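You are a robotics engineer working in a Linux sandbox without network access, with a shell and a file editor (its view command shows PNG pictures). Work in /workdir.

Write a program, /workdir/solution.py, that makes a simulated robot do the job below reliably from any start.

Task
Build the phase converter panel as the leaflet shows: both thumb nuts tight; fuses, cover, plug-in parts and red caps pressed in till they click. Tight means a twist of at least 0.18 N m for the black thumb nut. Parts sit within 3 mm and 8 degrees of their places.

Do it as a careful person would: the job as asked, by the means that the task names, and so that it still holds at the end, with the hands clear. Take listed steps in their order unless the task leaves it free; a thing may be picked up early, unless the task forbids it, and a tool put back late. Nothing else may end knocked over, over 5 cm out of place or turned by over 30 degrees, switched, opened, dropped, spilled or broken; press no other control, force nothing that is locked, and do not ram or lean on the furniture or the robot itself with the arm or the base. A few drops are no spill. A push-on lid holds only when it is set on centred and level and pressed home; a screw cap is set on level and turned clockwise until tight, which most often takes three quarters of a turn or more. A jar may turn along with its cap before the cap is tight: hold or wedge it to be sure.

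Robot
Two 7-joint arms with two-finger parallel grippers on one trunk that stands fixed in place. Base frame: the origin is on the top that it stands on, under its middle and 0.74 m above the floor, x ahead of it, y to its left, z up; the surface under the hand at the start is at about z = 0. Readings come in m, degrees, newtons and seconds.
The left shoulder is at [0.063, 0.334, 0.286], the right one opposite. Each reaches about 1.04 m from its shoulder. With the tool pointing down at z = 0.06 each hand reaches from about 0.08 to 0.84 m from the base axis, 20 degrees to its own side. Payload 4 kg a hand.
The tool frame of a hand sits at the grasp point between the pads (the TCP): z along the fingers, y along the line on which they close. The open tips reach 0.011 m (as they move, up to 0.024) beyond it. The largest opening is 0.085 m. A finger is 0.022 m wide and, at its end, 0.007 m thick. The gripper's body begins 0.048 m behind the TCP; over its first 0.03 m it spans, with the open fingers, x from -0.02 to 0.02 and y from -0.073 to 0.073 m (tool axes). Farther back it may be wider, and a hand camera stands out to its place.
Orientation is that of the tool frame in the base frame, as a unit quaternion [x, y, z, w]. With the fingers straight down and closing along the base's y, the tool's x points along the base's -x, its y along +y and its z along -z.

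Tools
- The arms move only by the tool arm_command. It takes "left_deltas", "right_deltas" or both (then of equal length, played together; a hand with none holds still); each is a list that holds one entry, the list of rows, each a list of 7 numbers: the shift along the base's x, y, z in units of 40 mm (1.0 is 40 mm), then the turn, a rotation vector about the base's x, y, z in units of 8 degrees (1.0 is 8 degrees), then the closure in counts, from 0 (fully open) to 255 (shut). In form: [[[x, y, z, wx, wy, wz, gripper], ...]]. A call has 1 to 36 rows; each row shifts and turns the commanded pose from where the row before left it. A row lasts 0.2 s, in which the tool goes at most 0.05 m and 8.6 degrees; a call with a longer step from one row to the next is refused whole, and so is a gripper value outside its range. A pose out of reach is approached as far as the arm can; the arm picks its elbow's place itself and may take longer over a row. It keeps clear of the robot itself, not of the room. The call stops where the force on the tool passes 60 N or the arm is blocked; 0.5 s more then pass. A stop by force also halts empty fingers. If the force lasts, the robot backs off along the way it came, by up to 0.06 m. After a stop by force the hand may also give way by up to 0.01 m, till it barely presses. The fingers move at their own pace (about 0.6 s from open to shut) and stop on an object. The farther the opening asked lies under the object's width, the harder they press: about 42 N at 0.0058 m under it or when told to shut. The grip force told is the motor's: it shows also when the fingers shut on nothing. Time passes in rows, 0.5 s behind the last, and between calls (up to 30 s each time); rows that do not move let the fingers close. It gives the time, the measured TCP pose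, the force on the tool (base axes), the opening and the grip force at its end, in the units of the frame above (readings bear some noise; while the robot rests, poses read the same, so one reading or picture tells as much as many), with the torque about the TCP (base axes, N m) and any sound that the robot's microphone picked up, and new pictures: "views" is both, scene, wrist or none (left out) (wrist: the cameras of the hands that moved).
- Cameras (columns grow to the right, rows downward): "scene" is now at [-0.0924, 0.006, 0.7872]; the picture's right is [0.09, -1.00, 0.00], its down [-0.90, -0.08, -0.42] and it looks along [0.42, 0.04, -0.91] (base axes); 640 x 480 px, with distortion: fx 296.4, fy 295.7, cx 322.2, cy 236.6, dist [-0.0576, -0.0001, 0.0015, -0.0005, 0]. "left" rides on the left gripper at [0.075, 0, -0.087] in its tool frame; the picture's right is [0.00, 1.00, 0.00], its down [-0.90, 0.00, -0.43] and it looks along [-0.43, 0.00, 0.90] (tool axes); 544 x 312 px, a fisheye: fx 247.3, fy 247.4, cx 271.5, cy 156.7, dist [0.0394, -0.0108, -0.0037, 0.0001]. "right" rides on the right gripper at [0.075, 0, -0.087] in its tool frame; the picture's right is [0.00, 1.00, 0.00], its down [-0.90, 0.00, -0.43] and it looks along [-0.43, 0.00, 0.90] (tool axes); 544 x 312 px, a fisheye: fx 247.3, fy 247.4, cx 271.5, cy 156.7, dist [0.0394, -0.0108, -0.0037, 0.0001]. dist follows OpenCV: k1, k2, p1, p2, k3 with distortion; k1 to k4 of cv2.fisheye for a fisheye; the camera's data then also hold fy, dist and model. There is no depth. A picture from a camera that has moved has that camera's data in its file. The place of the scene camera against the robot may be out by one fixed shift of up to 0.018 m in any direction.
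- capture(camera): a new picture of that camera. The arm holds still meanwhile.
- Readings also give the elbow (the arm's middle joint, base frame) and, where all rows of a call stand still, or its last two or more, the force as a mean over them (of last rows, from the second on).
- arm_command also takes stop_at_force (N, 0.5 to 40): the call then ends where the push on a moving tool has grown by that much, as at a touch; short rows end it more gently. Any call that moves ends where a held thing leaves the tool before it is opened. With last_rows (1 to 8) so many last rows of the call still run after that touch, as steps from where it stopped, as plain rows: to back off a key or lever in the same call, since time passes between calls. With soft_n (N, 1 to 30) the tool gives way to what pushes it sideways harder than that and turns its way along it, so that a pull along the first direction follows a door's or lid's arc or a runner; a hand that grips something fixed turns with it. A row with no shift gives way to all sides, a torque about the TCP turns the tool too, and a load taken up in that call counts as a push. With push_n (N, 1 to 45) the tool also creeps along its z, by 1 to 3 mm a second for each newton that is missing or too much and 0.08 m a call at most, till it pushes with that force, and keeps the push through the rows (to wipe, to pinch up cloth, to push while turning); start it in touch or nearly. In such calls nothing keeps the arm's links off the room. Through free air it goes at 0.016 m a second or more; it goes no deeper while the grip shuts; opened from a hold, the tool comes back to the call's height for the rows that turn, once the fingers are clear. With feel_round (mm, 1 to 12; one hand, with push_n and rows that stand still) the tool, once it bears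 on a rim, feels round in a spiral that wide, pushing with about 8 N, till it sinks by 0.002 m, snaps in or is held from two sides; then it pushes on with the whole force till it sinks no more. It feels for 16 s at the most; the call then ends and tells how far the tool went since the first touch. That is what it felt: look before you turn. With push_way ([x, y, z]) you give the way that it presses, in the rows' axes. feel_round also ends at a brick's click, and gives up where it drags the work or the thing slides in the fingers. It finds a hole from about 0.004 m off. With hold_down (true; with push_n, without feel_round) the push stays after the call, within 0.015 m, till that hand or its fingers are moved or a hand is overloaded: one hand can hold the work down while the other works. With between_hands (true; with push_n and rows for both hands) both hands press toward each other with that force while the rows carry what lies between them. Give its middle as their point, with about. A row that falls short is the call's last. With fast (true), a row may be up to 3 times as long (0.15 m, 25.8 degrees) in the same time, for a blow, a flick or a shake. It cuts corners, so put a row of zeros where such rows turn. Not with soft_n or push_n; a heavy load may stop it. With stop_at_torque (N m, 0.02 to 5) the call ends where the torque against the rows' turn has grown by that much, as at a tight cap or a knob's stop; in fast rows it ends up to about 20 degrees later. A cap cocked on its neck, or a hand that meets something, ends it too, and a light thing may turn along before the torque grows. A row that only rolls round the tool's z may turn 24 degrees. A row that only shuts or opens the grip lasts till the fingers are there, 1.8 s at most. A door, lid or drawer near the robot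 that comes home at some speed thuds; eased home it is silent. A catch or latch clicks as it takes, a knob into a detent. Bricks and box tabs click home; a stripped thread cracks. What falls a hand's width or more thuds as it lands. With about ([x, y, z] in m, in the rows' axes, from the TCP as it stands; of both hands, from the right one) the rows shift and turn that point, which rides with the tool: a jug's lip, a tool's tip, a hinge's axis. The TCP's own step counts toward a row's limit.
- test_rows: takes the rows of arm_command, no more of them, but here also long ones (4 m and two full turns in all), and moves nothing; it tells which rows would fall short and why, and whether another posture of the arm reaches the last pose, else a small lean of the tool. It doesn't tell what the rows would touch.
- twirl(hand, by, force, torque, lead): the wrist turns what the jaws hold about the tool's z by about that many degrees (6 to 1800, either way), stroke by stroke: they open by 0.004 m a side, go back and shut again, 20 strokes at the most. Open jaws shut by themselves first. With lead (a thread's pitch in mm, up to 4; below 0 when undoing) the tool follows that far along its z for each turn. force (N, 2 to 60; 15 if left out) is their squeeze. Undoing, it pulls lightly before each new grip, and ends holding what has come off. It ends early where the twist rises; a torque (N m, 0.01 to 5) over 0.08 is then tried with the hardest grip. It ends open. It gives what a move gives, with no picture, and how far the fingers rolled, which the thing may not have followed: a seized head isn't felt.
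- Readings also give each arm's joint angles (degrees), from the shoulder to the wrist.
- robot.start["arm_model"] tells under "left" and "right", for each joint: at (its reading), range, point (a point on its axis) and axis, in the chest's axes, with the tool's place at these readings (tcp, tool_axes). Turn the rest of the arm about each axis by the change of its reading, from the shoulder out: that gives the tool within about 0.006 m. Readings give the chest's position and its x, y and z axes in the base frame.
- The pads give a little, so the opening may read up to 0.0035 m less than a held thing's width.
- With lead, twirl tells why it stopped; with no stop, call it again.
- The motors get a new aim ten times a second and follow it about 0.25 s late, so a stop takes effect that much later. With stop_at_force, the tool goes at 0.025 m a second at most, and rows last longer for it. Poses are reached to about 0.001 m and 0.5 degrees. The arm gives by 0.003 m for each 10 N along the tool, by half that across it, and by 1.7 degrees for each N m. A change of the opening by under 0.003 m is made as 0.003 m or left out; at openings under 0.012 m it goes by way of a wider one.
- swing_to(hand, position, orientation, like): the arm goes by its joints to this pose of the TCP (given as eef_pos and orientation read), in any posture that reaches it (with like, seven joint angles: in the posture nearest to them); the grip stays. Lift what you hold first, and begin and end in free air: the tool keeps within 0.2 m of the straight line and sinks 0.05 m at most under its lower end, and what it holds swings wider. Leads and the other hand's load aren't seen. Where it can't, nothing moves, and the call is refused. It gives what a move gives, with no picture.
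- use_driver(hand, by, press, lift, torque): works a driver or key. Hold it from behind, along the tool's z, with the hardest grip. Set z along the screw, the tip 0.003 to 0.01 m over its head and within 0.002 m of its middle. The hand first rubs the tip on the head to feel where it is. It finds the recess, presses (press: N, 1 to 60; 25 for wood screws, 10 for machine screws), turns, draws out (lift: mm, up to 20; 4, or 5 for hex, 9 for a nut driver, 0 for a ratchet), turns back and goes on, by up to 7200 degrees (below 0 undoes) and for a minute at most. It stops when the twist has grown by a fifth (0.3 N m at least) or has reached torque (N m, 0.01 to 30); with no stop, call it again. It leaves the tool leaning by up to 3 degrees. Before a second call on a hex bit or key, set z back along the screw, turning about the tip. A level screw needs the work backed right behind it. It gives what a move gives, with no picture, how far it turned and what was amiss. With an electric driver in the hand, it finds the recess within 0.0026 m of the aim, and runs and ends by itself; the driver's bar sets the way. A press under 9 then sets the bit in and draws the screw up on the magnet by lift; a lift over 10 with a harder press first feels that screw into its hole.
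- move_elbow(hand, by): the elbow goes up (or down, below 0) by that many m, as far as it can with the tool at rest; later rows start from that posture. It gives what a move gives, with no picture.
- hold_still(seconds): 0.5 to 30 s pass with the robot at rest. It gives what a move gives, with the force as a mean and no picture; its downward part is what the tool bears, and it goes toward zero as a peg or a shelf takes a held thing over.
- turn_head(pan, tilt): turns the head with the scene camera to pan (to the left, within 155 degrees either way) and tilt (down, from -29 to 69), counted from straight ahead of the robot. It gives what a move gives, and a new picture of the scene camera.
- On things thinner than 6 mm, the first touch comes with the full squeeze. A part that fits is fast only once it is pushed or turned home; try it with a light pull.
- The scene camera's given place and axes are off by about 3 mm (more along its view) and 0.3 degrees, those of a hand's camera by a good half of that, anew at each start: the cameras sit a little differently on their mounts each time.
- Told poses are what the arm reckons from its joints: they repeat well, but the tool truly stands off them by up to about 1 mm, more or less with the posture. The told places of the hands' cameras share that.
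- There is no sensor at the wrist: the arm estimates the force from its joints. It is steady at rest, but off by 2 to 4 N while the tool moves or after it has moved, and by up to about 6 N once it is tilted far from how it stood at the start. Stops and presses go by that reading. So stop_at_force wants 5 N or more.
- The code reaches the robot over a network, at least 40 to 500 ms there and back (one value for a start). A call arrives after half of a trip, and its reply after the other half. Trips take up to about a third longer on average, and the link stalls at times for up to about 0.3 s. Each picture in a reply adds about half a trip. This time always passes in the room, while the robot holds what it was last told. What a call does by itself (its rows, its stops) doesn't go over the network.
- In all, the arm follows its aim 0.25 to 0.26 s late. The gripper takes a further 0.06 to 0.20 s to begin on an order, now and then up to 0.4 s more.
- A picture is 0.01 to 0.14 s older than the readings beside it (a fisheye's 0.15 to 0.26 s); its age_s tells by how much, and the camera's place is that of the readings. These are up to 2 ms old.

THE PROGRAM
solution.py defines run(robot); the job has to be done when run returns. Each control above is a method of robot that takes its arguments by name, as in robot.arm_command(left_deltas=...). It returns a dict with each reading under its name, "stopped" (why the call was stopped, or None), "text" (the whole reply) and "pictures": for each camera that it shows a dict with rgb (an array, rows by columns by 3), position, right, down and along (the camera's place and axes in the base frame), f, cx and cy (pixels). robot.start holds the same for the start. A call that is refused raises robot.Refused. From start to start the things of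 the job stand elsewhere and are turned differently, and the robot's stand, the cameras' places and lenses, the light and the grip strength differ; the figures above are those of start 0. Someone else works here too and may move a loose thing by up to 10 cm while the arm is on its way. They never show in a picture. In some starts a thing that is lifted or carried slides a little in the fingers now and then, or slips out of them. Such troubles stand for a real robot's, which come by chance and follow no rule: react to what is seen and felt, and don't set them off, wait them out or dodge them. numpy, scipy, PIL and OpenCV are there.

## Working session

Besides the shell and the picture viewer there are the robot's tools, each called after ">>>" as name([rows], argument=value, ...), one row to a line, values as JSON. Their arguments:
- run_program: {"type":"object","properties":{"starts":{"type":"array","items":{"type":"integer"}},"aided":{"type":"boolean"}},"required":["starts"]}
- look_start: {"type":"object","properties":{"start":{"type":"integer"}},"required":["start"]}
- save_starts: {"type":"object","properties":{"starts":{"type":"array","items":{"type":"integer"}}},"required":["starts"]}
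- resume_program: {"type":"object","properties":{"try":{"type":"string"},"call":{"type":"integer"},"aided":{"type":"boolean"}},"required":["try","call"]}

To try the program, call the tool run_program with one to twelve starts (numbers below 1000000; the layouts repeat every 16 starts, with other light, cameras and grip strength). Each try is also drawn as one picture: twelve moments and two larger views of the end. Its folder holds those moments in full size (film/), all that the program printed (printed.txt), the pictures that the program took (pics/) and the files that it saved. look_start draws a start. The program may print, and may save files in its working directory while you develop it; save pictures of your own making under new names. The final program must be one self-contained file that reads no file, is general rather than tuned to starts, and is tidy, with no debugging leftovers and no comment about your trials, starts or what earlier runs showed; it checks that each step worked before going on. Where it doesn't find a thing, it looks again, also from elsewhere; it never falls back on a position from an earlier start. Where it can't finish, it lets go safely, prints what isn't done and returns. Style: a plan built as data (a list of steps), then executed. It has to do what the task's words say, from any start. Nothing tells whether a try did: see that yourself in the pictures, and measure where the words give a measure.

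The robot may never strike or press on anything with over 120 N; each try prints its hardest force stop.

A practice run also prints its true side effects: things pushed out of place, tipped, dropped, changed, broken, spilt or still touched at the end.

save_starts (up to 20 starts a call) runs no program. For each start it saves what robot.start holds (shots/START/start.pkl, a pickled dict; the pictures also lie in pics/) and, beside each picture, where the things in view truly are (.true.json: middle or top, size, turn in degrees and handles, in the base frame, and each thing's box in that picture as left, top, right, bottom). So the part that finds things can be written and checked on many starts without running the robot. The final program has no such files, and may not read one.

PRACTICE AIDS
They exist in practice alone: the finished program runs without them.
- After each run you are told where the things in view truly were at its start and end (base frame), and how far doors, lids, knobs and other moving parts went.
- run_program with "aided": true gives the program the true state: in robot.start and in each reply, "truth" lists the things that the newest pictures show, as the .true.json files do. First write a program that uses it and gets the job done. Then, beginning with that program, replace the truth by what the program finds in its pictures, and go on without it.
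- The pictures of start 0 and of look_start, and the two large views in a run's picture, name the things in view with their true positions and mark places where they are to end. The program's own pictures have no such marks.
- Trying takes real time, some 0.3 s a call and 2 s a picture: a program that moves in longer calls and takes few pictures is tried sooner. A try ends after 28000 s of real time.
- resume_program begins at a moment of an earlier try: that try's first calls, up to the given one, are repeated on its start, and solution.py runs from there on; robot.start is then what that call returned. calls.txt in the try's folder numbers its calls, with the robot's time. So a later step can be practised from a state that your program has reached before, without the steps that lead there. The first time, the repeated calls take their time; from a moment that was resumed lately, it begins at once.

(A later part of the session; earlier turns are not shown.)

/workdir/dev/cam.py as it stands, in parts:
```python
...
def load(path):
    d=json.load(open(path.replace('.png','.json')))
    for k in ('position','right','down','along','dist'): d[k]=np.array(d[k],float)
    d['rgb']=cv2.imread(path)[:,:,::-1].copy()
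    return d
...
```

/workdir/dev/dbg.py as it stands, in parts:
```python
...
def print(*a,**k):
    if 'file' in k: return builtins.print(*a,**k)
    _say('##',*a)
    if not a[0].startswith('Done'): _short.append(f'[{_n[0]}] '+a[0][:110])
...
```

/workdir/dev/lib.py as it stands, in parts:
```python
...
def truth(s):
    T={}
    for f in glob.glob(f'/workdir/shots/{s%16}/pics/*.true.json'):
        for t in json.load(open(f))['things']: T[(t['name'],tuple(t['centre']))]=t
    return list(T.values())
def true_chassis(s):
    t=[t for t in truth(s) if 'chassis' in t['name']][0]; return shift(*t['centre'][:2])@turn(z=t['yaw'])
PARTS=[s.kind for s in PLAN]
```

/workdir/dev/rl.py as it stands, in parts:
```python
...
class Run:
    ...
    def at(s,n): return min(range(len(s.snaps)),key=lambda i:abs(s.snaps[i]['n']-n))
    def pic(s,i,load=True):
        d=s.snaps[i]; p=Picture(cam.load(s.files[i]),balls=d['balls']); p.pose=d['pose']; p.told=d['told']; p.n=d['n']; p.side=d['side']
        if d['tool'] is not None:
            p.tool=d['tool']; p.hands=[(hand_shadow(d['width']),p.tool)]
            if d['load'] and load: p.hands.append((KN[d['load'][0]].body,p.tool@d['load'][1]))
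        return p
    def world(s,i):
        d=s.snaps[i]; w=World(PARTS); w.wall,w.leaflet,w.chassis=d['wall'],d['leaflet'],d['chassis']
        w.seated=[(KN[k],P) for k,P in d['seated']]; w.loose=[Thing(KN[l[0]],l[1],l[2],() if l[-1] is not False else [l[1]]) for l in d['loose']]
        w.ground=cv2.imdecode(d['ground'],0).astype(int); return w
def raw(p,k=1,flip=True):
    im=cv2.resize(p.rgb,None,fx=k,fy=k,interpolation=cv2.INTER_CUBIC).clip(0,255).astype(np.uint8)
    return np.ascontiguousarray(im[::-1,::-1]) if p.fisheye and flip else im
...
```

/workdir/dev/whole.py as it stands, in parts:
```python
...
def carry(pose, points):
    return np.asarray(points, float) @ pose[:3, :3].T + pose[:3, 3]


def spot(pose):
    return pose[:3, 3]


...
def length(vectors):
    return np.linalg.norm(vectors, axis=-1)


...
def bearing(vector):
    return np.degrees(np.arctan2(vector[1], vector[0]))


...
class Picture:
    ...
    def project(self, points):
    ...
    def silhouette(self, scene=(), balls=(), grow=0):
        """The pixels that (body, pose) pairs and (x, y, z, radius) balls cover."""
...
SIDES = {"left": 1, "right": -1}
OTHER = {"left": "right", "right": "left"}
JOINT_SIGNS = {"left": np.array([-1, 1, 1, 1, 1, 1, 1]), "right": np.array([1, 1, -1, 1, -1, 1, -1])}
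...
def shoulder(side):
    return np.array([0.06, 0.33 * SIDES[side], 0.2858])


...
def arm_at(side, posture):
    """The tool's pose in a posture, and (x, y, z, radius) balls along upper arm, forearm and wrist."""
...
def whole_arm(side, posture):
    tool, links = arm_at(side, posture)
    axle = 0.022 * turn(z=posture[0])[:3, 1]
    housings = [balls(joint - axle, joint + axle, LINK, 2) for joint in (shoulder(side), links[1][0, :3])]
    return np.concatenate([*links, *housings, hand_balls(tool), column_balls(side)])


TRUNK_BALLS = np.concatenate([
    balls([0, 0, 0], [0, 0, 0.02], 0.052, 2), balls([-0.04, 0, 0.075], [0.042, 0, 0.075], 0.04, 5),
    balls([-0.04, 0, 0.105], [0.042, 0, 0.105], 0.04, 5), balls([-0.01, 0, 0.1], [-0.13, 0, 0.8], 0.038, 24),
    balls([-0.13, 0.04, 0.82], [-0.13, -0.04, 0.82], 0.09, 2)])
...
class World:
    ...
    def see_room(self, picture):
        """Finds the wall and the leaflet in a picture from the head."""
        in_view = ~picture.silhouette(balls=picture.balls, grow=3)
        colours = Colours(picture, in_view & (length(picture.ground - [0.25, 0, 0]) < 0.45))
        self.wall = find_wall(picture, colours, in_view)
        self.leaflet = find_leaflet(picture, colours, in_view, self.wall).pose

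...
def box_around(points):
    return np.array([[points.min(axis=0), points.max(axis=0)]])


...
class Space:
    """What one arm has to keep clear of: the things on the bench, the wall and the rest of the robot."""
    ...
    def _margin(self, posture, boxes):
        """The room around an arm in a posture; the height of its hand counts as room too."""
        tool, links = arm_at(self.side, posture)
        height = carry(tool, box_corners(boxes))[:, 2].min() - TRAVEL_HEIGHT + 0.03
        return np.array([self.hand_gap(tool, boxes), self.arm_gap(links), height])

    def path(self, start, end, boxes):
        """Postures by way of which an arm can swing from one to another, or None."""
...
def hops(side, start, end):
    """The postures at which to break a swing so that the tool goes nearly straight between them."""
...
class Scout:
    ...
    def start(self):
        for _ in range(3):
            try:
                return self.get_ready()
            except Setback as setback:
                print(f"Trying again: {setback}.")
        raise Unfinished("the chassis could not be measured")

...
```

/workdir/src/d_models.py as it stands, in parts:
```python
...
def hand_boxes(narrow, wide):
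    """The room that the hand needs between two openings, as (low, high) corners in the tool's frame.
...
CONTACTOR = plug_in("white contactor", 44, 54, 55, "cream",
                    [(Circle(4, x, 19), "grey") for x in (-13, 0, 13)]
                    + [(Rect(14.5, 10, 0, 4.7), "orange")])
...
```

>>> run_program(starts=[8])

```text
start 8: the program ran to its end; ended at 96 s after 22 calls; force stops 0; side effects: none; picture: runs/018_start8/film.png
truly, at the start (base frame, m): panel chassis middle [0.322, -0.001, 0.056], turned -89.0 degrees; run capacitor middle [0.539, 0.387, 0.044], turned 123.0 degrees; start capacitor middle [0.512, 0.197, 0.044], turned -24.0 degrees; run capacitor middle [0.347, 0.442, 0.044], turned -90.0 degrees; brown clamp strap middle [0.328, 0.286, 0.016], turned -82.0 degrees; red terminal cap middle [0.057, 0.136, 0.009], turned -26.0 degrees; red terminal cap middle [0.203, 0.055, 0.009], turned -96.0 degrees; red terminal cap middle [0.467, 0.291, 0.009], turned -21.0 degrees; black thumb nut middle [0.471, -0.145, 0.008], turned 176.0 degrees; black thumb nut middle [0.447, -0.207, 0.008], turned 14.0 degrees; white contactor middle [0.474, -0.487, 0.022], turned -8.0 degrees; blue start relay middle [0.498, -0.041, 0.017], turned -22.0 degrees; green terminal block middle [0.41, -0.302, 0.01], turned 147.0 degrees; cartridge fuse middle [0.14, 0.013, 0.007], turned 166.0 degrees; cartridge fuse middle [0.367, -0.214, 0.007], turned 30.0 degrees; cartridge fuse middle [0.327, -0.352, 0.007], turned -116.0 degrees
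truly, at the end (base frame, m): panel chassis middle [0.322, -0.001, 0.056], turned -89.0 degrees; run capacitor middle [0.539, 0.387, 0.044], turned 123.0 degrees; start capacitor middle [0.512, 0.197, 0.044], turned -24.0 degrees; run capacitor middle [0.347, 0.442, 0.044], turned -90.0 degrees; brown clamp strap middle [0.328, 0.286, 0.016], turned -82.0 degrees; red terminal cap middle [0.057, 0.136, 0.009], turned -26.0 degrees; red terminal cap middle [0.203, 0.055, 0.009], turned -96.0 degrees; red terminal cap middle [0.467, 0.291, 0.009], turned -21.0 degrees; black thumb nut middle [0.471, -0.145, 0.008], turned 176.0 degrees; black thumb nut middle [0.447, -0.207, 0.008], turned 14.0 degrees; white contactor middle [0.465, -0.529, 0.022], turned -3.0 degrees; blue start relay middle [0.498, -0.041, 0.017], turned -22.0 degrees; green terminal block middle [0.41, -0.302, 0.01], turned 147.0 degrees; cartridge fuse middle [0.14, 0.013, 0.007], turned 166.0 degrees; cartridge fuse middle [0.367, -0.214, 0.007], turned 30.0 degrees; cartridge fuse middle [0.327, -0.352, 0.007], turned -116.0 degrees
 [-30.  10.   0. 120.   0.  50.  25.] ok [-30.  10.  -1. 120.   0.  50.  24.] 9.0
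 [-30.  15.   0. 125. -50. -20.  25.] ok [-33.  15.   4. 125. -50. -19.  24.] 4.4
 [-30.  26.   0. 138. -88. -38.  25.] ok [-31.  26.   2. 138. -88. -37.  25.] 2.8
hops [[-3.0, 32.0, 12.0, 123.0, -46.0, 19.0, -68.0], [24.0, 39.0, 24.0, 108.0, -3.0, 76.0, -160.0]]
 [ -3.  32.  12. 123. -46.  19. -68.] ok [ -3.  33.  12. 123. -47.  19. -66.] 5.5
 [  24.   39.   24.  108.   -3.   76. -160.] ok [  23.   40.   25.  107.   -4.   76. -159.] 5.5
back [ -3.  32.  12. 123. -46.  19. -68.] ok [ -2.  33.  11. 123. -45.  19. -68.] 5.5
back [-30.  26.   0. 138. -88. -38.  25.] ok [-32.  26.   2. 138. -88. -37.  25.] 5.5
hops [[-28.0, 36.0, 0.0, 111.0, -33.0, 24.0, -65.0], [-26.0, 47.0, 0.0, 84.0, 22.0, 86.0, -155.0]]
 [-28.  36.   0. 111. -33.  24. -65.] ok [-29.  36.   1. 111. -35.  24. -64.] 5.4
 [ -26.   47.    0.   84.   22.   86. -155.] ok [ -28.   47.    3.   84.   20.   85. -153.] 5.3
back [-28.  36.   0. 111. -33.  24. -65.] ok [-28.  36.   0. 111. -33.  24. -66.] 5.3
back [-30.  26.   0. 138. -88. -38.  25.] ok [-31.  26.   2. 138. -89. -37.  26.] 5.4
hops [[25.0, 34.0, 0.0, 120.0, -48.0, 23.0, 10.0], [80.0, 42.0, 0.0, 102.0, -8.0, 84.0, -6.0]]
 [ 25.  34.   0. 120. -48.  23.  10.] ok [ 26.  34.  -1. 120. -48.  23.  10.] 3.9
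 [ 80.  42.   0. 102.  -8.  84.  -6.] ok [ 79.  42.   2. 102.  -9.  84.  -5.] 4.0
back [ 25.  34.   0. 120. -48.  23.  10.] ok [ 25.  34.  -0. 120. -47.  23.   8.] 3.9
back [-30.  26.   0. 138. -88. -38.  25.] ok [-31.  26.   1. 138. -88. -38.  25.] 4.0
 [-30.  10.   0. 120.   0.  50.  25.] ok [-31.  10.   0. 120.  -0.  50.  25.] 5.9
 [-30.  -8.   0. 135.   0.  45.  25.] ok [-31.  -8.   1. 135.   0.  45.  24.] 1.7
 [-30.  -1.   0. 135.   0.  45.  25.] ok [-31.  -1.   0. 135.   0.  45.  24.] 1.2
 [-30.  10.   0. 120.   0.  50.  25.] ok [-30.  10.  -0. 120.  -0.  50.  25.] 1.6
 [-30.  10.   0. 120.   0.   0.  25.] ok [-31.  10.   1. 120.   3.  -0.  22.] 3.3
 [-30.  10.   0. 120.   0. -30.  25.] ok [-33.  10.   3. 120.   1. -30.  24.] 2.4
 [-30.  10.   0. 120.   0.  50.  25.] ok [-26.  10.  -5. 120.   1.  50.  23.] 4.9
```

View /workdir/pics/a.png

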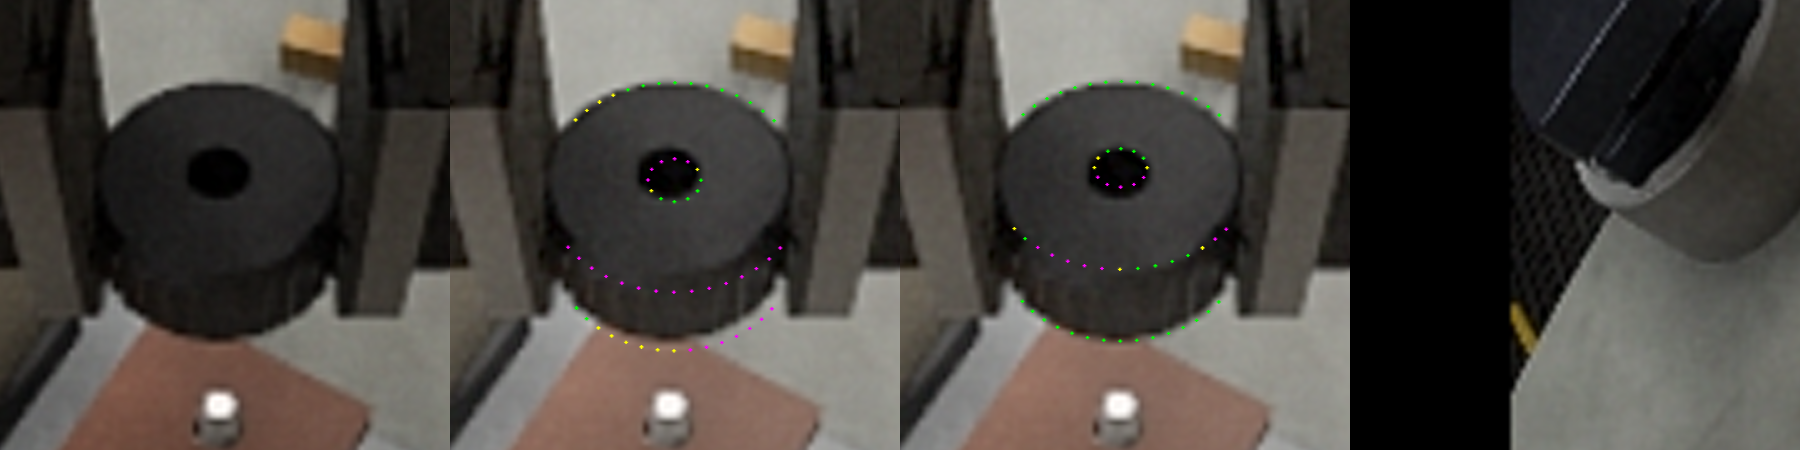

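```bash
cd /workdir/dev; cat > /tmp/p1.py <<'E'
from lib import *
from rl import *
import time
for st,n,side,A,Bs in ((8,298,'right',[-30,26,0,138,-88,-38,25],([24,39,24,108,-3,76,-160],[-26,47,0,84,22,86,-155],[80,42,0,102,-8,84,-6])),(2,309,'left',[-44,33,0,93,0,54,106],([-27,3,0,133,0,44,95],))):
    R=Run(17,st); i=R.at(n); w=R.world(i); d=R.snaps[i]; held=d['load'][1]
    boxes=np.concatenate([hand_boxes(.054,.054),box_around(carry(held,CONTACTOR.points))])
    sp=Space(w,side,whole_arm(OTHER[side],d['postures'][OTHER[side]]))
    for B in Bs:
        A=np.array(A,float);B=np.array(B,float); t=time.time(); P=sp.path(A,B,boxes)
        print(B,round(time.time()-t,2),sp._margin(A,boxes).round(3),sp._margin(B,boxes).round(3))
        for leg in zip([A,*P],P):
            for q in hops(side,*leg): print('    ',q.round(),spot(arm_at(side,q)[0]).round(3))
t=time.time()
for _ in range(200): sp._margin(A,boxes)
print((time.time()-t)/200)
E
python /tmp/p1.py 2>&1 || PYTHONPATH=. python /tmp/p1.py
```

```text
Traceback (most recent call last):
  File "/tmp/p1.py", line 1, in <module>
    from lib import *
ModuleNotFoundError: No module named 'lib'Traceback (most recent call last):
  File "/tmp/p1.py", line 1, in <module>
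    from lib import *
  File "/workdir/dev/lib.py", line 7, in <module>
    from whole import *
  File "/workdir/dev/whole.py", line 15, in <module>
    import cv2
ModuleNotFoundError: No module named 'cv2'
```

```bash
cd /workdir/dev; echo $PYTHONPATH; python - < /tmp/p1.py
```

```text
[  24.   39.   24.  108.   -3.   76. -160.] 0.21 [ 0.04   0.178 -0.002] [0.04  0.238 0.003]
     [-73.  23.  54. 127. -36.   3. -17.] [ 0.518 -0.49   0.201]
     [-115.   21.  107.  116.   16.   44.  -59.] [ 0.454 -0.337  0.349]
     [  24.   39.   24.  108.   -3.   76. -160.] [ 0.213 -0.154  0.134]
[ -26.   47.    0.   84.   22.   86. -155.] 0.17 [ 0.04   0.178 -0.002] [0.04  0.07  0.005]
     [-73.  23.  54. 127. -36.   3. -17.] [ 0.518 -0.49   0.201]
     [-115.   21.  107.  116.   16.   44.  -59.] [ 0.454 -0.337  0.349]
     [ -26.   47.    0.   84.   22.   86. -155.] [ 0.446 -0.39   0.136]
[ 80.  42.   0. 102.  -8.  84.  -6.] 0.32 [ 0.04   0.178 -0.002] [0.019 0.092 0.009]
     [-73.  23.  54. 127. -36.   3. -17.] [ 0.518 -0.49   0.201]
     [-115.   21.  107.  116.   16.   44.  -59.] [ 0.454 -0.337  0.349]
     [-18.  29.  54. 108.   4.  67. -33.] [ 0.298 -0.118  0.213]
     [ 80.  38.  -0. 101.  -8.  90.  -7.] [ 0.144 -0.102  0.179]
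     [ 80.  42.   0. 102.  -8.  84.  -6.] [ 0.144 -0.102  0.139]
[-27.   3.   0. 133.   0.  44.  95.] 0.03 [0.04  0.242 0.034] [0.04  0.153 0.06 ]
     [-27.   3.   0. 133.   0.  44.  95.] [0.274 0.221 0.17 ]
0.0018005192279815674
```

```bash
cd /workdir; grep -h "push\|FEEL\|seated \|in hand" runs/017_start*/log.txt | grep -v "FEEL" | grep "push\|seated " | cut -c1-130 | head -80; python - <<'E'
import sys; sys.path.insert(0,'dev')
from lib import *
for s in range(16):
    T=[t for t in truth(s) if 'chassis' not in t['name']]
    c=np.array([t['centre'] for t in T]); 
    print(s,'minx %.3f'%c[:,0].min(),'base %.3f'%length(c[:,:2]).min(),'col %.3f'%min(length(c[:,:2]-shoulder(k)[:2]).min() for k in SIDES),'chassis',spot(true_chassis(s)).round(3)[:2],round(bearing(true_chassis(s)[:3,0])))
E
```

```text
[42|148]   push True 5.8:-1 5.9:4 5.8:9 4.7:12 1.6:11
[46|154]   seated True 0.78/49 d[0.5,0.1,-0.6] r[0,0.4,-0.2]
[66|200]   push True 6.0:1 6.0:5 5.6:11 3.4:10 1.5:12 1.5:19 0.2:21
[70|206]   seated True 0.66/50 d[0.3,-0.3,-0.6] r[0,0.1,-0.1]
[109|299]   push True 3.8:-1 3.8:3 3.8:11 0.8:8
[113|305]   seated True 0.87/49 d[0.4,-0.2,-0.3] r[0,0,-0.2]
[152|400]   push True 7.8:-1
[156|406]   seated True 0.83/136 d[0.3,-0.4,-0.6] r[0.5,-1.2,0.1]
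[215|551]   push True 1.1:0 0.9:7 0.8:13 0.7:18 -0.2:27
[219|557]   seated True 0.76/87 d[0.9,-0.7,0.5] r[0.3,0.6,0.1]
[265|675]   push True 4.5:-3 4.5:4 4.5:8 4.5:14 4.3:17 3.1:21 3.1:27 1.3:26 -0.0:29
[269|682]   seated True 0.67/109 d[-0.2,-1,-0.1] r[0.1,-0,0.2]
[331|844]   push True 3.3:0 3.2:5 3.1:9 2.9:15 2.8:19 1.7:21
[335|849]   seated True 0.87/151 d[-0.5,-0.3,-1.4] r[0.3,0.7,-0.3]
[478|1298]   seated True 0.75/76 d[0.1,-0.3,-0.3] r[-0.1,-0.2,-0]
[498|1346]   seated True 0.59/87 d[-0.7,-0.1,-0.7] r[-0.4,0.6,-0]
[520|1403]   seated True 0.66/80 d[0.4,0.1,0.1] r[0,-0.1,-0]
[544|1462]   seated True 0.81/228 d[0.4,-0.4,1.6] r[0,0,-0.1]
[566|1753]   seated True 0.65/66 d[1.1,0.4,0.7] r[0,0.5,0]
[42|140]   push True 4.5:-3 4.5:4 4.5:12 1.6:10 0.5:14
[46|144]   seated True 0.84/49 d[0.1,-0.2,-0.2] r[0,0,-0.3]
[65|202]   push True 3.9:-3 3.9:3 3.8:11 1.5:10
[69|207]   seated True 0.81/49 d[0.5,-0.5,-0.2] r[0.1,0.1,-0.1]
[90|262]   push True 5.3:-2 5.3:2 5.3:9 5.2:13 1.6:10
[94|266]   seated True 0.86/49 d[-0.1,-0.4,-0.3] r[0,0.1,-0.3]
[138|386]   push True 7.5:-0
[142|390]   seated True 0.76/144 d[0.1,-0.1,-0.3] r[0.5,-0.5,-0.3]
[193|529]   push True 2.5:2 2.3:8 2.2:13 1.1:16
[197|533]   seated True 0.68/82 d[0.9,-0.4,0.1] r[0.1,0.7,0]
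[246|641]   push True 4.9:-3 5.0:5 4.9:11 4.6:17 3.5:21 1.7:22 -0.2:26
[250|646]   seated True 0.75/113 d[0.6,0.6,-1] r[0.2,-0.2,-0.7]
[337|858]   push True 4.1:0 3.8:7 3.7:13 3.5:22 3.4:28 2.6:34
[341|862]   seated True 0.89/153 d[-0.7,-0.3,-0.8] r[0.6,0.4,0.1]
[359|897]   seated True 0.67/75 d[0.3,-0,-0.1] r[0,-0.2,-0]
[378|932]   seated True 0.63/94 d[-1.2,0.4,-0.7] r[-0.2,0.7,0]
[397|967]   seated True 0.62/80 d[0.6,0.1,0] r[0.3,-0.1,0]
[421|1020]   seated True 0.69/212 d[-0.1,-0.5,1.6] r[-0.3,0.2,0.1]
[441|1222]   seated True 0.76/68 d[1,0.2,0.7] r[0,-0.2,0]
[64|194]   push True 2.6:-3 2.7:2 2.6:9 0.1:8
[68|199]   seated True 0.83/49 d[0.6,0.1,-0.3] r[0,0.1,-0.1]
[89|250]   push True 2.4:-6 2.4:0 2.4:5 2.3:11 0.2:12
[93|254]   seated True 0.81/49 d[0.2,-0.1,-0.4] r[-0,0,-0.2]
[115|315]   push True 5.0:0 5.0:6 4.7:13 2.2:12 0.3:13
[119|320]   seated True 0.73/49 d[0.1,-0.1,-0.5] r[0,-0,-0]
[138|374]   push True 6.9:-1 0.5:13 -0.3:19
[142|379]   seated True 0.83/149 d[0.4,-0.1,-0.8] r[0.5,-0.5,0.1]
[186|490]   push True 6.8:0 6.7:5 6.6:10 6.6:14 6.5:18 -0.3:12
[190|494]   seated True 0.68/82 d[1.1,0.2,0.2] r[-0.4,0.5,0.2]
[234|587]   push True 5.1:-3 5.2:2 5.2:10 5.1:14 3.9:19 3.9:24 1.8:25 0.2:29
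[238|592]   seated True 0.74/113 d[-0.5,-0.2,-0.9] r[0.7,0.6,-0.4]
0 minx 0.126 base 0.153 col 0.112 chassis [0.227 0.116] 170
1 minx 0.157 base 0.333 col 0.116 chassis [0.112 0.163] 179
2 minx 0.191 base 0.249 col 0.135 chassis [0.247 0.103] -122
3 minx 0.102 base 0.185 col 0.147 chassis [0.298 0.017] -91
4 minx 0.148 base 0.320 col 0.102 chassis [ 0.242 -0.098] -46
5 minx 0.112 base 0.126 col 0.095 chassis [ 0.315 -0.05 ] -90
6 minx 0.138 base 0.231 col 0.089 chassis [0.29  0.094] -96
7 minx 0.116 base 0.208 col 0.115 chassis [ 0.317 -0.047] -89
8 minx 0.057 base 0.141 col 0.194 chassis [ 0.322 -0.001] -89
9 minx 0.150 base 0.279 col 0.122 chassis [0.181 0.017] -82
10 minx 0.060 base 0.164 col 0.092 chassis [0.265 0.05 ] -90
11 minx 0.191 base 0.318 col 0.151 chassis [ 0.252 -0.062] -90
12 minx 0.086 base 0.185 col 0.078 chassis [ 0.315 -0.1  ] -90
13 minx 0.132 base 0.141 col 0.104 chassis [0.315 0.2  ] -90
14 minx 0.114 base 0.162 col 0.147 chassis [0.372 0.35 ] -75
15 minx 0.063 base 0.141 col 0.102 chassis [0.242 0.08 ] 15
```

```bash
cd /workdir/dev; python - <<'E'
from lib import *
from rl import *
ims=[]
for st,n in ((19,556),(2,605),(19,574)):
    R=Run(17,st); i=R.at(n); p=R.pic(i)
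    im=raw(p,1,False); m=p.silhouette(p.hands,p.balls,grow=2)
    c,_=cv2.findContours(m.astype(np.uint8),cv2.RETR_LIST,cv2.CHAIN_APPROX_NONE); cv2.drawContours(im,c,-1,(0,255,0),1)
    u,v=p.project(np.array([-.057,-.08,.008] if st==19 else [-.092,.079,.008])); cv2.circle(im,(int(u),int(v)),10,(255,0,255),1)
    ims.append(im)
cv2.imwrite('/workdir/pics/a.png',np.hstack(ims)[...,::-1])
E
```

```text
(no output)
```

View /workdir/pics/a.png

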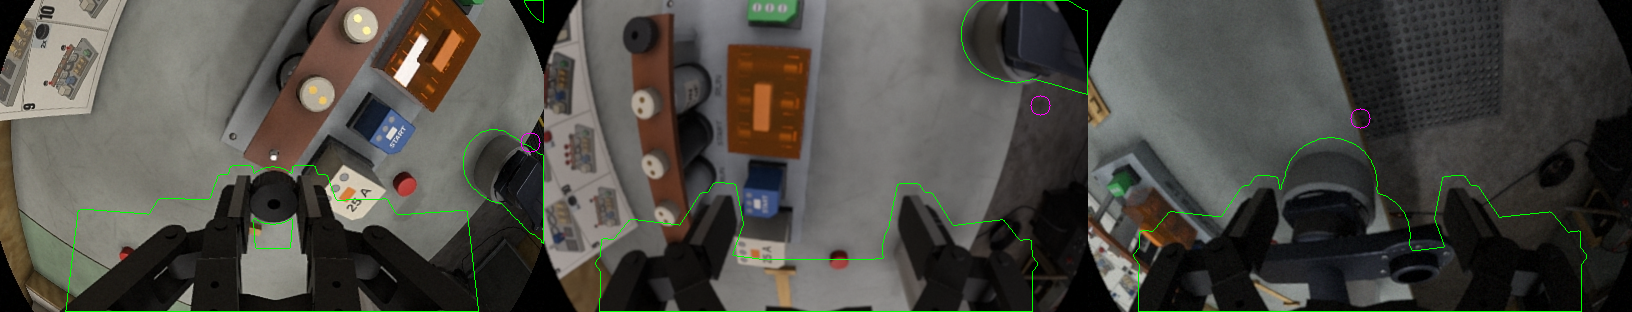

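```bash
cd /workdir/dev; cat t6.py | head -40; python - <<'E'
from lib import *
for s in range(16):
    f=glob.glob(f'/workdir/shots/{s}/pics/*scene.png')[0]; p=pic(f)
    d=pickle.load(open(f'/workdir/shots/{s}/start.pkl','rb'))
    p.balls=np.concatenate([TRUNK_BALLS]+[whole_arm(k,np.array(d[k+'_joint angles'])*JOINT_SIGNS[k])+[0,0,0,.012] for k in SIDES])
    w=World(PARTS); w.see_room(p)
    c=np.array([t['centre'] for t in truth(s)]); a=c@w.wall[:3,0]
    print(s,'wall %.2f %d'%(length(spot(w.wall)),bearing(w.wall[:3,0])),'ahead %.3f %.3f'%(a.min(),a.max()))
E
```

```text
from t5 import *
def show_world(p,w,k=1):
    im=cv2.resize(p.rgb,None,fx=k,fy=k,interpolation=cv2.INTER_CUBIC).clip(0,255).astype(np.uint8)
    px=p.project(CELLS[w.ground==CLUTTERED])
    for q in px[p.shows(px)]: im[int(q[1]*k),int(q[0]*k)]=(255,0,255)
    for t in w.loose:
        for pr in t.kind.body[:3]:
            cv2.polylines(im,[cv2.convexHull(np.round(((p.project(carry(t.pose,pr.hull))+.5)*k-.5)*8).astype(np.int32))],True,(0,255,255),1,cv2.LINE_AA,3)
        cv2.putText(im,t.kind.name[:7],tuple((p.project(t.middle)*k+[8,-8]).astype(int)),0,0.4,(255,255,0),1)
    return im
def compare(s,w,only=None):
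    out=[]; used=set(); E=[]
    for t in truth(s):
        if t['name'] not in KINDOF: continue
        c=[x for x in w.loose if x.kind is KINDOF[t['name']] and length(x.middle-t['centre'])<.03]
        if not c:
            if only is None or (t['name'],t['centre']) in only: out.append('-'+t['name'][:9]+str(t['centre'][:2]))
        else:
            x=min(c,key=lambda x:length(x.middle-t['centre'])); used.add(x); E.append(length(x.middle-t['centre']))
            if abs(x.middle[2]-t['centre'][2])>.003: out.append('z:'+t['name'][:9])
    out+=['+'+x.kind.name[:9]+'?'*(not x.sure)+str(np.round(x.middle[:2],2).tolist()) for x in w.loose if x not in used and x.kind is not COVER]
    return f'cover {len(w.all_of(COVER))} err {np.median(E or [0])/MM:.1f}/{np.max(E or [0])/MM:.1f} '+' '.join(out)
def start_world(s):
    d=pickle.load(open(f'/workdir/shots/{s}/start.pkl','rb')); p=Picture(d['pictures']['scene'],balls=robot_balls(d)); w=World(PARTS)
    f=w.fit_chassis(p,(8,8,10,0,0,3)); C=true_chassis(s); p.pose=shift(*(spot(C)-spot(f.pose)))@p.told; w.see_room(p); w.chassis=C; return d,p,w
if __name__=='__main__':
  ims=[]
  for s in range(16):
    d,p,w=start_world(s); t=time.time(); w.see(p); print(s,round(time.time()-t,2),compare(s,w)); im=show_world(p,w,2)[120:660,200:1080]
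    if str(s) in sys.argv: ims.append(im)
    pickle.dump((w.wall,w.leaflet,w.chassis,p.pose),open(f'w{s}.pkl','wb'))
  if ims: save('/workdir/pics/a.png',grid(ims,2))
0 wall 0.76 0 ahead 0.128 0.494
1 wall 0.71 0 ahead 0.111 0.532
2 wall 0.74 0 ahead 0.191 0.569
3 wall 0.74 1 ahead 0.105 0.555
4 wall 0.76 0 ahead 0.148 0.549
5 wall 0.70 1 ahead 0.113 0.522
6 wall 0.74 0 ahead 0.138 0.528
7 wall 0.71 -1 ahead 0.120 0.464
8 wall 0.76 0 ahead 0.057 0.539
9 wall 0.76 0 ahead 0.150 0.487
10 wall 0.71 0 ahead 0.062 0.536
11 wall 0.70 0 ahead 0.189 0.559
12 wall 0.75 0 ahead 0.086 0.536
13 wall 0.74 0 ahead 0.132 0.567
14 wall 0.56 -45 ahead -0.101 0.400
15 wall 0.75 0 ahead 0.064 0.595
```

```bash
cd /workdir; for d in runs/0*; do f=$d/log.txt; [ -f $f ] || f=$d/printed.txt; echo "$d took $(grep -c 'took ' $f) slips $(grep -c 'slipped' $f)"; grep -B3 -A3 "left the tool" $f | grep "took\|travel\|left the tool\|see" | cut -c1-120; done 2>/dev/null | head -120
```

```text
runs/002_start3 took  slips 
runs/003_start3 took 0 slips 0
runs/004_start3 took 0 slips 0
runs/005_start3 took 0 slips 0
runs/006_start3 took 0 slips 0
runs/007_start13 took 0 slips 0
runs/008_start0 took 0 slips 0
runs/009_start8 took 0 slips 0
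runs/010_start8 took 0 slips 0
runs/011_start8 took 0 slips 0
runs/012_start8 took 0 slips 0
!! 874.0 stopped in row 4 (left hand): the held thing left the tool; the commanded pose is now the measured one None [51
runs/013_start11 took 0 slips 0
!! 140.1 stopped in row 6 (left hand): the held thing left the tool; the commanded pose is now the measured one None [42
runs/014_start11 took 0 slips 0
!! 239.3 stopped in row 5 (right hand): the held thing left the tool; the commanded pose is now the measured one None [1
runs/015_start1 took 0 slips 0
runs/016_start3 took 14 slips 0
runs/017_start19 took 24 slips 0
runs/017_start2 took 20 slips 1
[474|1552]  travel right [231,-10,176] lean 0 q [62,17,0,113,0,50,-26] cost 0.0
[475|1556]  travel right [390,20,127] lean 0 q [47,34,-0,95,-0,51,107] cost 0.0
[476|1562]    ! swing_to stopped (right hand): the held thing left the tool; the commanded pose is now the measured one 
[476|1562]  travel right [347,36,190] lean 22 q [66,29,-0,95,-25,61,110] cost 7.4
runs/017_start8 took 13 slips 1
[279|696]   took 54.7 55.0
[279|696]  travel right [545,-280,130] lean 0 q [6,35,0,93,0,52,96] cost 0.0
[280|703]    ! swing_to stopped (right hand): the held thing left the tool; the commanded pose is now the measured one N
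[280|703]  travel right [500,-282,190] lean 22 q [17,17,-0,115,-28,36,69] cost 7.4
runs/018_start8 took 0 slips 0
```

```bash
cd /workdir; cat src/e_fit.py src/g_find.py
```

```text
# ---------------------------------------------------------------------------------------------
# Fitting a body's edges to pictures
# ---------------------------------------------------------------------------------------------

class Edges:
    """The edges of a body that should show in a picture, with the change of colour across each."""

    def __init__(self, picture, body, pose, others=()):
        eye = spot(picture.pose)
        step = max(3 * picture.scale_at(spot(pose)), 1.5 * MM)
        found = [prism.edges(carry(inverse(pose), eye), step) for prism in body]
        shiny = np.repeat([prism.colour == "steel" for prism in body], [len(p) for p, _ in found])
        self.picture = picture
        self.points, self.ways = (np.concatenate(column) for column in zip(*found))
        pixels, across = self.lay(pose)
        keep = np.flatnonzero(picture.shows(pixels, 4))
        pixels, across = pixels[keep], across[keep]
        sight = carry(pose, self.points[keep]) - eye
        rays = [unit(sight), picture.rays(pixels + 1.3 * across), picture.rays(pixels - 1.3 * across)]
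        depth, colour, _ = cast([(body, pose), *others, *picture.hands], eye, np.concatenate(rays))
        _, ahead, behind = np.split(colour, 3)
        contrast = np.nan_to_num(ahead - behind)
        seen = (depth[:len(keep)] > length(sight) - 0.8 * MM) & (length(contrast) > 25)
        keep = keep[seen]
        self.points, self.ways, self.shiny = self.points[keep], self.ways[keep], shiny[keep]
        self.contrast = contrast[seen]

    def lay(self, pose):
        """Each edge point's pixel, and the direction across the edge there."""
        pixels = self.picture.project(carry(pose, self.points))
        along = self.picture.project(carry(pose, self.points + 0.1 * MM * self.ways)) - pixels
        return pixels, unit(along)[:, ::-1] * [1, -1]

    def search(self, pose, reach):
        """Looks across each edge for its change of colour, up to `reach` pixels away."""
        pixels, across = self.lay(pose)
        offsets = np.arange(-reach - 1, reach + 1.01, 0.5)
        line = pixels[:, None] + offsets[:, None] * across[:, None]
        along = (across[:, ::-1] * [1, -1])[:, None]
        profile = sum(sample(self.picture.light, line + k * along) for k in (-1, 0, 1)) / 3
        gain = 128 / GAMMA / np.maximum(profile.mean(axis=(1, 2)), 0.02) ** (1 - 1 / GAMMA)
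        slope = (profile[:, 2:] - profile[:, :-2]) * gain[:, None, None]
        answer = np.einsum("nkc,nc->nk", slope, unit(self.contrast))
        answer[self.shiny] = length(slope[self.shiny])
        before, peak, after = answer[:, :-2], answer[:, 1:-1], answer[:, 2:]
        nearness = 1 - 0.5 * (offsets[2:-2] / reach) ** 2
        merit = np.where((peak >= before) & (peak > after), peak * nearness, 0)
        best = np.arange(len(pixels)), merit.argmax(axis=1)
        bend = np.minimum(before[best] - 2 * peak[best] + after[best], -1e-6)
        offset = offsets[2:-2][best[1]] + np.clip((before[best] - after[best]) / (4 * bend), -0.5, 0.5)
        self.across, self.aim = across, pixels + offset[:, None] * across
        self.weight = np.clip((merit[best] - 4) / 14, 0, 1) * np.where(self.shiny, 0.4, 1)

    def misses(self, pose):
        """How many pixels each edge lies off, and how that changes as the point shifts."""
        points = carry(pose, self.points)
        pixels = self.picture.project(points)
        moved = self.picture.project(points[:, None] + 1e-5 * np.eye(3)) - pixels[:, None]
        rate = np.einsum("nkc,nc->nk", moved, self.across) / 1e-5
        return np.sum((self.aim - pixels) * self.across, axis=1), rate, points


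def twist_rates(rate, points, frame):
    """How the misses change with a twist of the points in the axes of a frame."""
    axes = frame[:3, :3]
    return np.hstack([rate @ axes, np.cross(points - spot(frame), rate) @ axes])


def trust(miss, limit):
    return np.clip(1 - (miss / limit) ** 2, 0, 1) ** 2


def stiffness(play):
    """The weights that hold a twist within its play (three times mm, three times degrees)."""
    return 1 / (np.maximum(play, 1e-3) * np.repeat([MM, np.pi / 180], 3)) ** 2


@dataclass
class Fit:
    pose: np.ndarray
    score: float  # the share of the expected edges that were found in their places
    weight: float  # how many edges were expected

    @property
    def evidence(self):
        return self.weight * (self.score - 0.4)


def normal_equations(view, pose, frame, limit):
    miss, rate, points = view.misses(pose)
    rates = twist_rates(rate, points, frame)
    weighted = rates.T * view.weight * trust(miss, limit)
    return weighted @ rates, weighted @ miss


def fit_pose(pictures, body, pose, play, frame=None, others=(), reaches=(6, 3, 2)):
    """Moves a body within its play (in the axes of a frame) till its edges lie on the pictures'."""
    frame = shift(*spot(pose)) if frame is None else frame
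    hold, twist, now, views = stiffness(play), np.zeros(6), pose, []
    for stage, reach in enumerate(reaches):
        if stage == 0 or reaches[stage - 1] > 3:
            views = [Edges(picture, body, now, others) for picture in pictures]
            views = [view for view in views if len(view.points) > 3]
        if not views:
            return Fit(now, 0.0, 0.0)
        for view in views:
            view.search(now, reach)
        for limit in np.array([2.0, 1.2, 0.8]) * reach:
            normal, pull = map(sum, zip(*(normal_equations(view, now, frame, limit) for view in views)))
            twist = twist + np.linalg.solve(normal + np.diag(hold), pull - hold * twist)
            now = twisted(pose, twist, frame)
    due = np.concatenate([np.minimum(length(view.contrast), 90) * np.where(view.shiny, 0.2, 1)
                          for view in views])
    met = np.concatenate([(view.weight > 0.1) * trust(view.misses(now)[0], 2.0) for view in views])
    return Fit(now, float(due @ met / due.sum()), due.sum() / 90)


def fit_mounts(sightings, pose):
    """The hand cameras' true places, from sightings (side, told camera, fitted pose) of a thing at rest.

    Gives each mount's correction, the thing's pose and by how much the sightings still disagree.
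    """
    def solved(values):
        left, right, moved = values.reshape(3, 6)
        mounts = {"left": twisted(np.eye(4), left, np.eye(4)), "right": twisted(np.eye(4), right, np.eye(4))}
        return mounts, twisted(pose, moved, pose)

    def disagreement(values):
        mounts, thing = solved(values)
        gaps = [inverse(thing) @ told @ mounts[side] @ inverse(told) @ seen for side, told, seen in sightings]
        return np.array([[*spot(gap) / MM, *turn_between(np.eye(4), gap) * 3] for gap in gaps])

    hold = np.sqrt(np.concatenate([stiffness([2, 2, 2, .3, .3, .3])] * 2 + [stiffness([20, 20, 0, 0, 0, 5])]))
    best = least_squares(lambda scaled: np.concatenate([disagreement(scaled / hold).ravel() / 0.3, scaled]),
                         np.zeros(18)).x / hold
    return *solved(best), float(np.abs(disagreement(best)).max())


def paint_misfits(picture, body, poses, others):
    """For each of some poses of a body, about how many pixels show another hue than they should."""
    hidden = picture.silhouette(picture.hands, grow=2) | ~picture.shows(picture.pixels)
    patch = picture.silhouette([(body, pose) for pose in poses], grow=2) & ~hidden
    if not patch.any():
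        return np.zeros(len(poses))
    colours, rays = Colours(picture, ~hidden), picture.rays(picture.pixels[patch])
    full = max(0.35, np.percentile(colours.chroma[patch], 95))

    def hues(red, blue):
        chroma = np.column_stack([red, blue])
        return chroma / np.maximum(length(chroma), full)[:, None]

    seen, due, misfits = hues(colours.red[patch], colours.blue[patch]), np.zeros((*patch.shape, 2), np.float32), []
    for pose in poses:
        red, green, blue = np.log(cast([(body, pose), *others], spot(picture.pose), rays)[1] / COLOURS["bench"]).T
        due[patch] = hues(red - green, blue - green)
        misfits.append(np.sum((cv2.GaussianBlur(due, (0, 0), 1)[patch] - seen) ** 2))
    return np.array(misfits)


# ---------------------------------------------------------------------------------------------
# Finding things in a picture
# ---------------------------------------------------------------------------------------------

COMPASS = RING[::2, :2]
YAWS = np.arange(0, 360, 7.5)


def top_view(picture, image, frame, half_x, half_y, step):
    """An image laid onto the plane z = 0 of a frame (rows along its x), and the points of the plane."""
    grid = np.mgrid[-half_x:half_x + step / 2:step, -half_y:half_y + step / 2:step]
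    points = carry(frame, np.dstack([*grid, 0 * grid[0]]))
    pixels = picture.project(points)
    return sample(image.astype(np.float32), pixels) * picture.shows(pixels), points


def find_wall(picture, colours, in_view):
    """The frame of the wall's foot: its x points into the wall, which is where wood meets the bench."""
    flat = (colours.chroma < 0.3) & (np.abs(colours.level + 0.2) < 0.4)
    votes = (cv2.medianBlur(colours.tint("wood").astype(np.uint8), 9) - 0.15 * flat) * in_view
    votes, points = top_view(picture, votes, shift(0.4), 0.7, 0.9, 0.008)
    places, best = np.arange(0.3, 1.3, 0.004), (-np.inf, 0, 0)
    for heading in np.arange(-80, 80, 0.5):
        ahead = points.reshape(-1, 3) @ turn(z=heading)[:3, 0]
        sums = np.histogram(ahead, np.append(places, 5), weights=votes.ravel())[0]
        beyond = np.cumsum(sums[::-1])[::-1]
        best = max(best, (beyond.max(), heading, places[beyond.argmax()]))
    return turn(z=best[1]) @ shift(best[2])


def find_leaflet(picture, colours, in_view, wall):
    """The leaflet leans toward the wall; it is found by its bright lower edge."""
    step, frame = 0.004, wall @ shift(-0.2)
    paper = np.clip(colours.level, 0, 0.25) * (colours.chroma < 0.15) * in_view
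    paper, points = top_view(picture, paper, frame, 0.16, 0.9, step)
    half = round(0.215 / step)
    edge = np.zeros((17, 2 * half + 17), np.float32)
    edge[:8], edge[9:] = -1, -1
    edge[9:, 8:-8] = 1
    edge[9:11] *= 3
    edge[6:8] *= 3
    answer = cv2.filter2D(paper, -1, edge, borderType=cv2.BORDER_CONSTANT)
    foot = points[np.unravel_index(answer.argmax(), answer.shape)]
    foot = shift(*foot) @ turn(z=bearing(wall[:3, 0]) - 90)
    fits = [fit_pose([picture], LEAFLET, foot @ shift(0, y) @ turn(x=LEAFLET_SLOPE), (15, 15, 0, 0, 0, 3), foot,
                     reaches=(8, 4, 2)) for y in (-0.02, 0, 0.02)]
    return max(fits, key=lambda fit: fit.score)


def chassis_guesses(picture, colours, in_view, assembly):
    """The poses at which the pattern of the chassis, with what is on it, matches the picture best."""
    step, half = 0.004, 45
    grid = np.mgrid[-half:half + 1, -half:half + 1].reshape(2, -1).T * step
    eye = np.array([0, 0, 3.0])
    _, colour, owner = cast(assembly, eye, unit(np.column_stack([grid, 0 * grid[:, 0]]) - eye))
    shade = np.log(colour.mean(axis=1))
    pattern = np.where(owner >= 0, shade - shade[owner >= 0].mean(), 0).astype(np.float32)
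    pattern = pattern.reshape(2 * half + 1, -1)
    seen, points = top_view(picture, np.clip(colours.level, -1.2, 0.2) * in_view,
                            shift(0.3, 0, 0.036), 0.6, 0.85, step)
    guesses = []
    for yaw in range(0, 360, 6):
        turned = cv2.warpAffine(pattern, cv2.getRotationMatrix2D((half, half), yaw, 1), pattern.shape)
        cover = (np.abs(turned) > 0).astype(np.float32)
        total, square = (cv2.filter2D(image, -1, cover) for image in (seen, seen ** 2))
        spread = np.sqrt(np.maximum(square - total ** 2 / cover.sum(), 0) + 0.02 * cover.sum())
        answer = cv2.filter2D(seen, -1, turned - cover * turned.sum() / cover.sum()) / spread
        where = points[np.unravel_index(answer.argmax(), answer.shape)]
        guesses.append((answer.max(), yaw, shift(*where[:2]) @ turn(z=yaw)))
    return [pose for _, _, pose in sorted(guesses, key=lambda guess: -guess[0])[:4]]


class Blob:
    """A patch of one colour, told by how far its shadow on a floor reaches in each direction."""

    def __init__(self, picture, contour, hidden):
        self.picture, self.outline = picture, contour[:, 0].astype(float)
        self.open = hidden[contour[:, 0, 1], contour[:, 0, 0]]
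        self.centre = (self.outline.min(axis=0) + self.outline.max(axis=0)) / 2
        self.area = cv2.contourArea(contour) + len(contour) / 2

    def lies_on(self, bench, hidden):
        """The share of its surroundings, where these are in view, that is bare bench."""
        ring = self.outline + 5 * unit(self.outline - self.centre)
        column, row = np.clip(np.round(ring), 0, self.picture.size - 1).astype(int).T
        return (np.sum(bench[row, column] & ~hidden[row, column]) + 1) / (np.sum(~hidden[row, column]) + 2)

    def size(self, height):
        """Its area in square metres, were it so high above the bench."""
        return self.area * self.picture.scale_at(self.picture.on_level(self.centre, height)) ** 2

    def matches(self, kind, floor):
        """(misfit in metres, pose) for each way that a kind of part could lie here, the best first."""
        eye = spot(self.picture.pose)
        reaches = self.picture.on_level(self.outline, floor)[:, :2] @ COMPASS.T
        reach = reaches.max(axis=0)
        pixel = self.picture.scale_at(self.picture.on_level(self.centre, floor))
        cut = np.any(self.open[:, None] & (reaches > reach - 1.5 * pixel), axis=0)
        if kind.tint == "cream":  # its sides are too like the bench to count on
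            cut |= COMPASS @ unit(eye - self.picture.on_level(self.centre, floor))[:2] > 0.15
        weights = np.where(cut, 0.1, 1)
        solve = np.linalg.pinv(COMPASS * weights[:, None]) * weights
        found = []
        for up in kind.ups:
            yaws = YAWS[:1] if kind.round and abs(up[2]) > 0.5 else YAWS
            mark = carry(kind.resting(up, 0, 0, 0, floor), kind.mark_points)
            turns = Rotation.from_euler("z", yaws[:, None], degrees=True).as_matrix()
            flat = (mark @ turns.transpose(0, 2, 1))[..., :2]
            zoom = (eye[2] - floor) / np.maximum(eye[2] - mark[:, 2:], 0.02)
            places = np.tile(self.picture.on_level(self.centre, mark[:, 2].mean())[:2], (len(yaws), 1))
            for _ in range(3):
                shadow = eye[:2] + (flat + places[:, None] - eye[:2]) * zoom
                gaps = reach - (shadow @ COMPASS.T).max(axis=1)
                places = places + gaps @ solve.T / zoom.mean()
            gaps = gaps - np.clip(gaps @ weights / weights.sum(), -pixel, pixel)[:, None]
            gaps = np.where(cut & (gaps < 0), 0.15 * gaps, gaps)
            misfits = np.sqrt(np.mean(gaps ** 2, axis=1)) / zoom.mean()
            dips = (misfits <= np.roll(misfits, 1)) & (misfits <= np.roll(misfits, -1))
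            found += [(misfit, kind.resting(up, *place, yaw, floor))
                      for misfit, place, yaw in zip(misfits[dips], places[dips], yaws[dips])]
        return sorted(found, key=lambda match: match[0])


def blobs(picture, mask, hidden):
    mask = cv2.morphologyEx(mask.astype(np.uint8), cv2.MORPH_OPEN, np.ones((3, 3)))
    contours = cv2.findContours(mask, cv2.RETR_EXTERNAL, cv2.CHAIN_APPROX_NONE)[0]
    near_hidden = grown(hidden, 2)
    return [Blob(picture, contour, near_hidden) for contour in contours]
```

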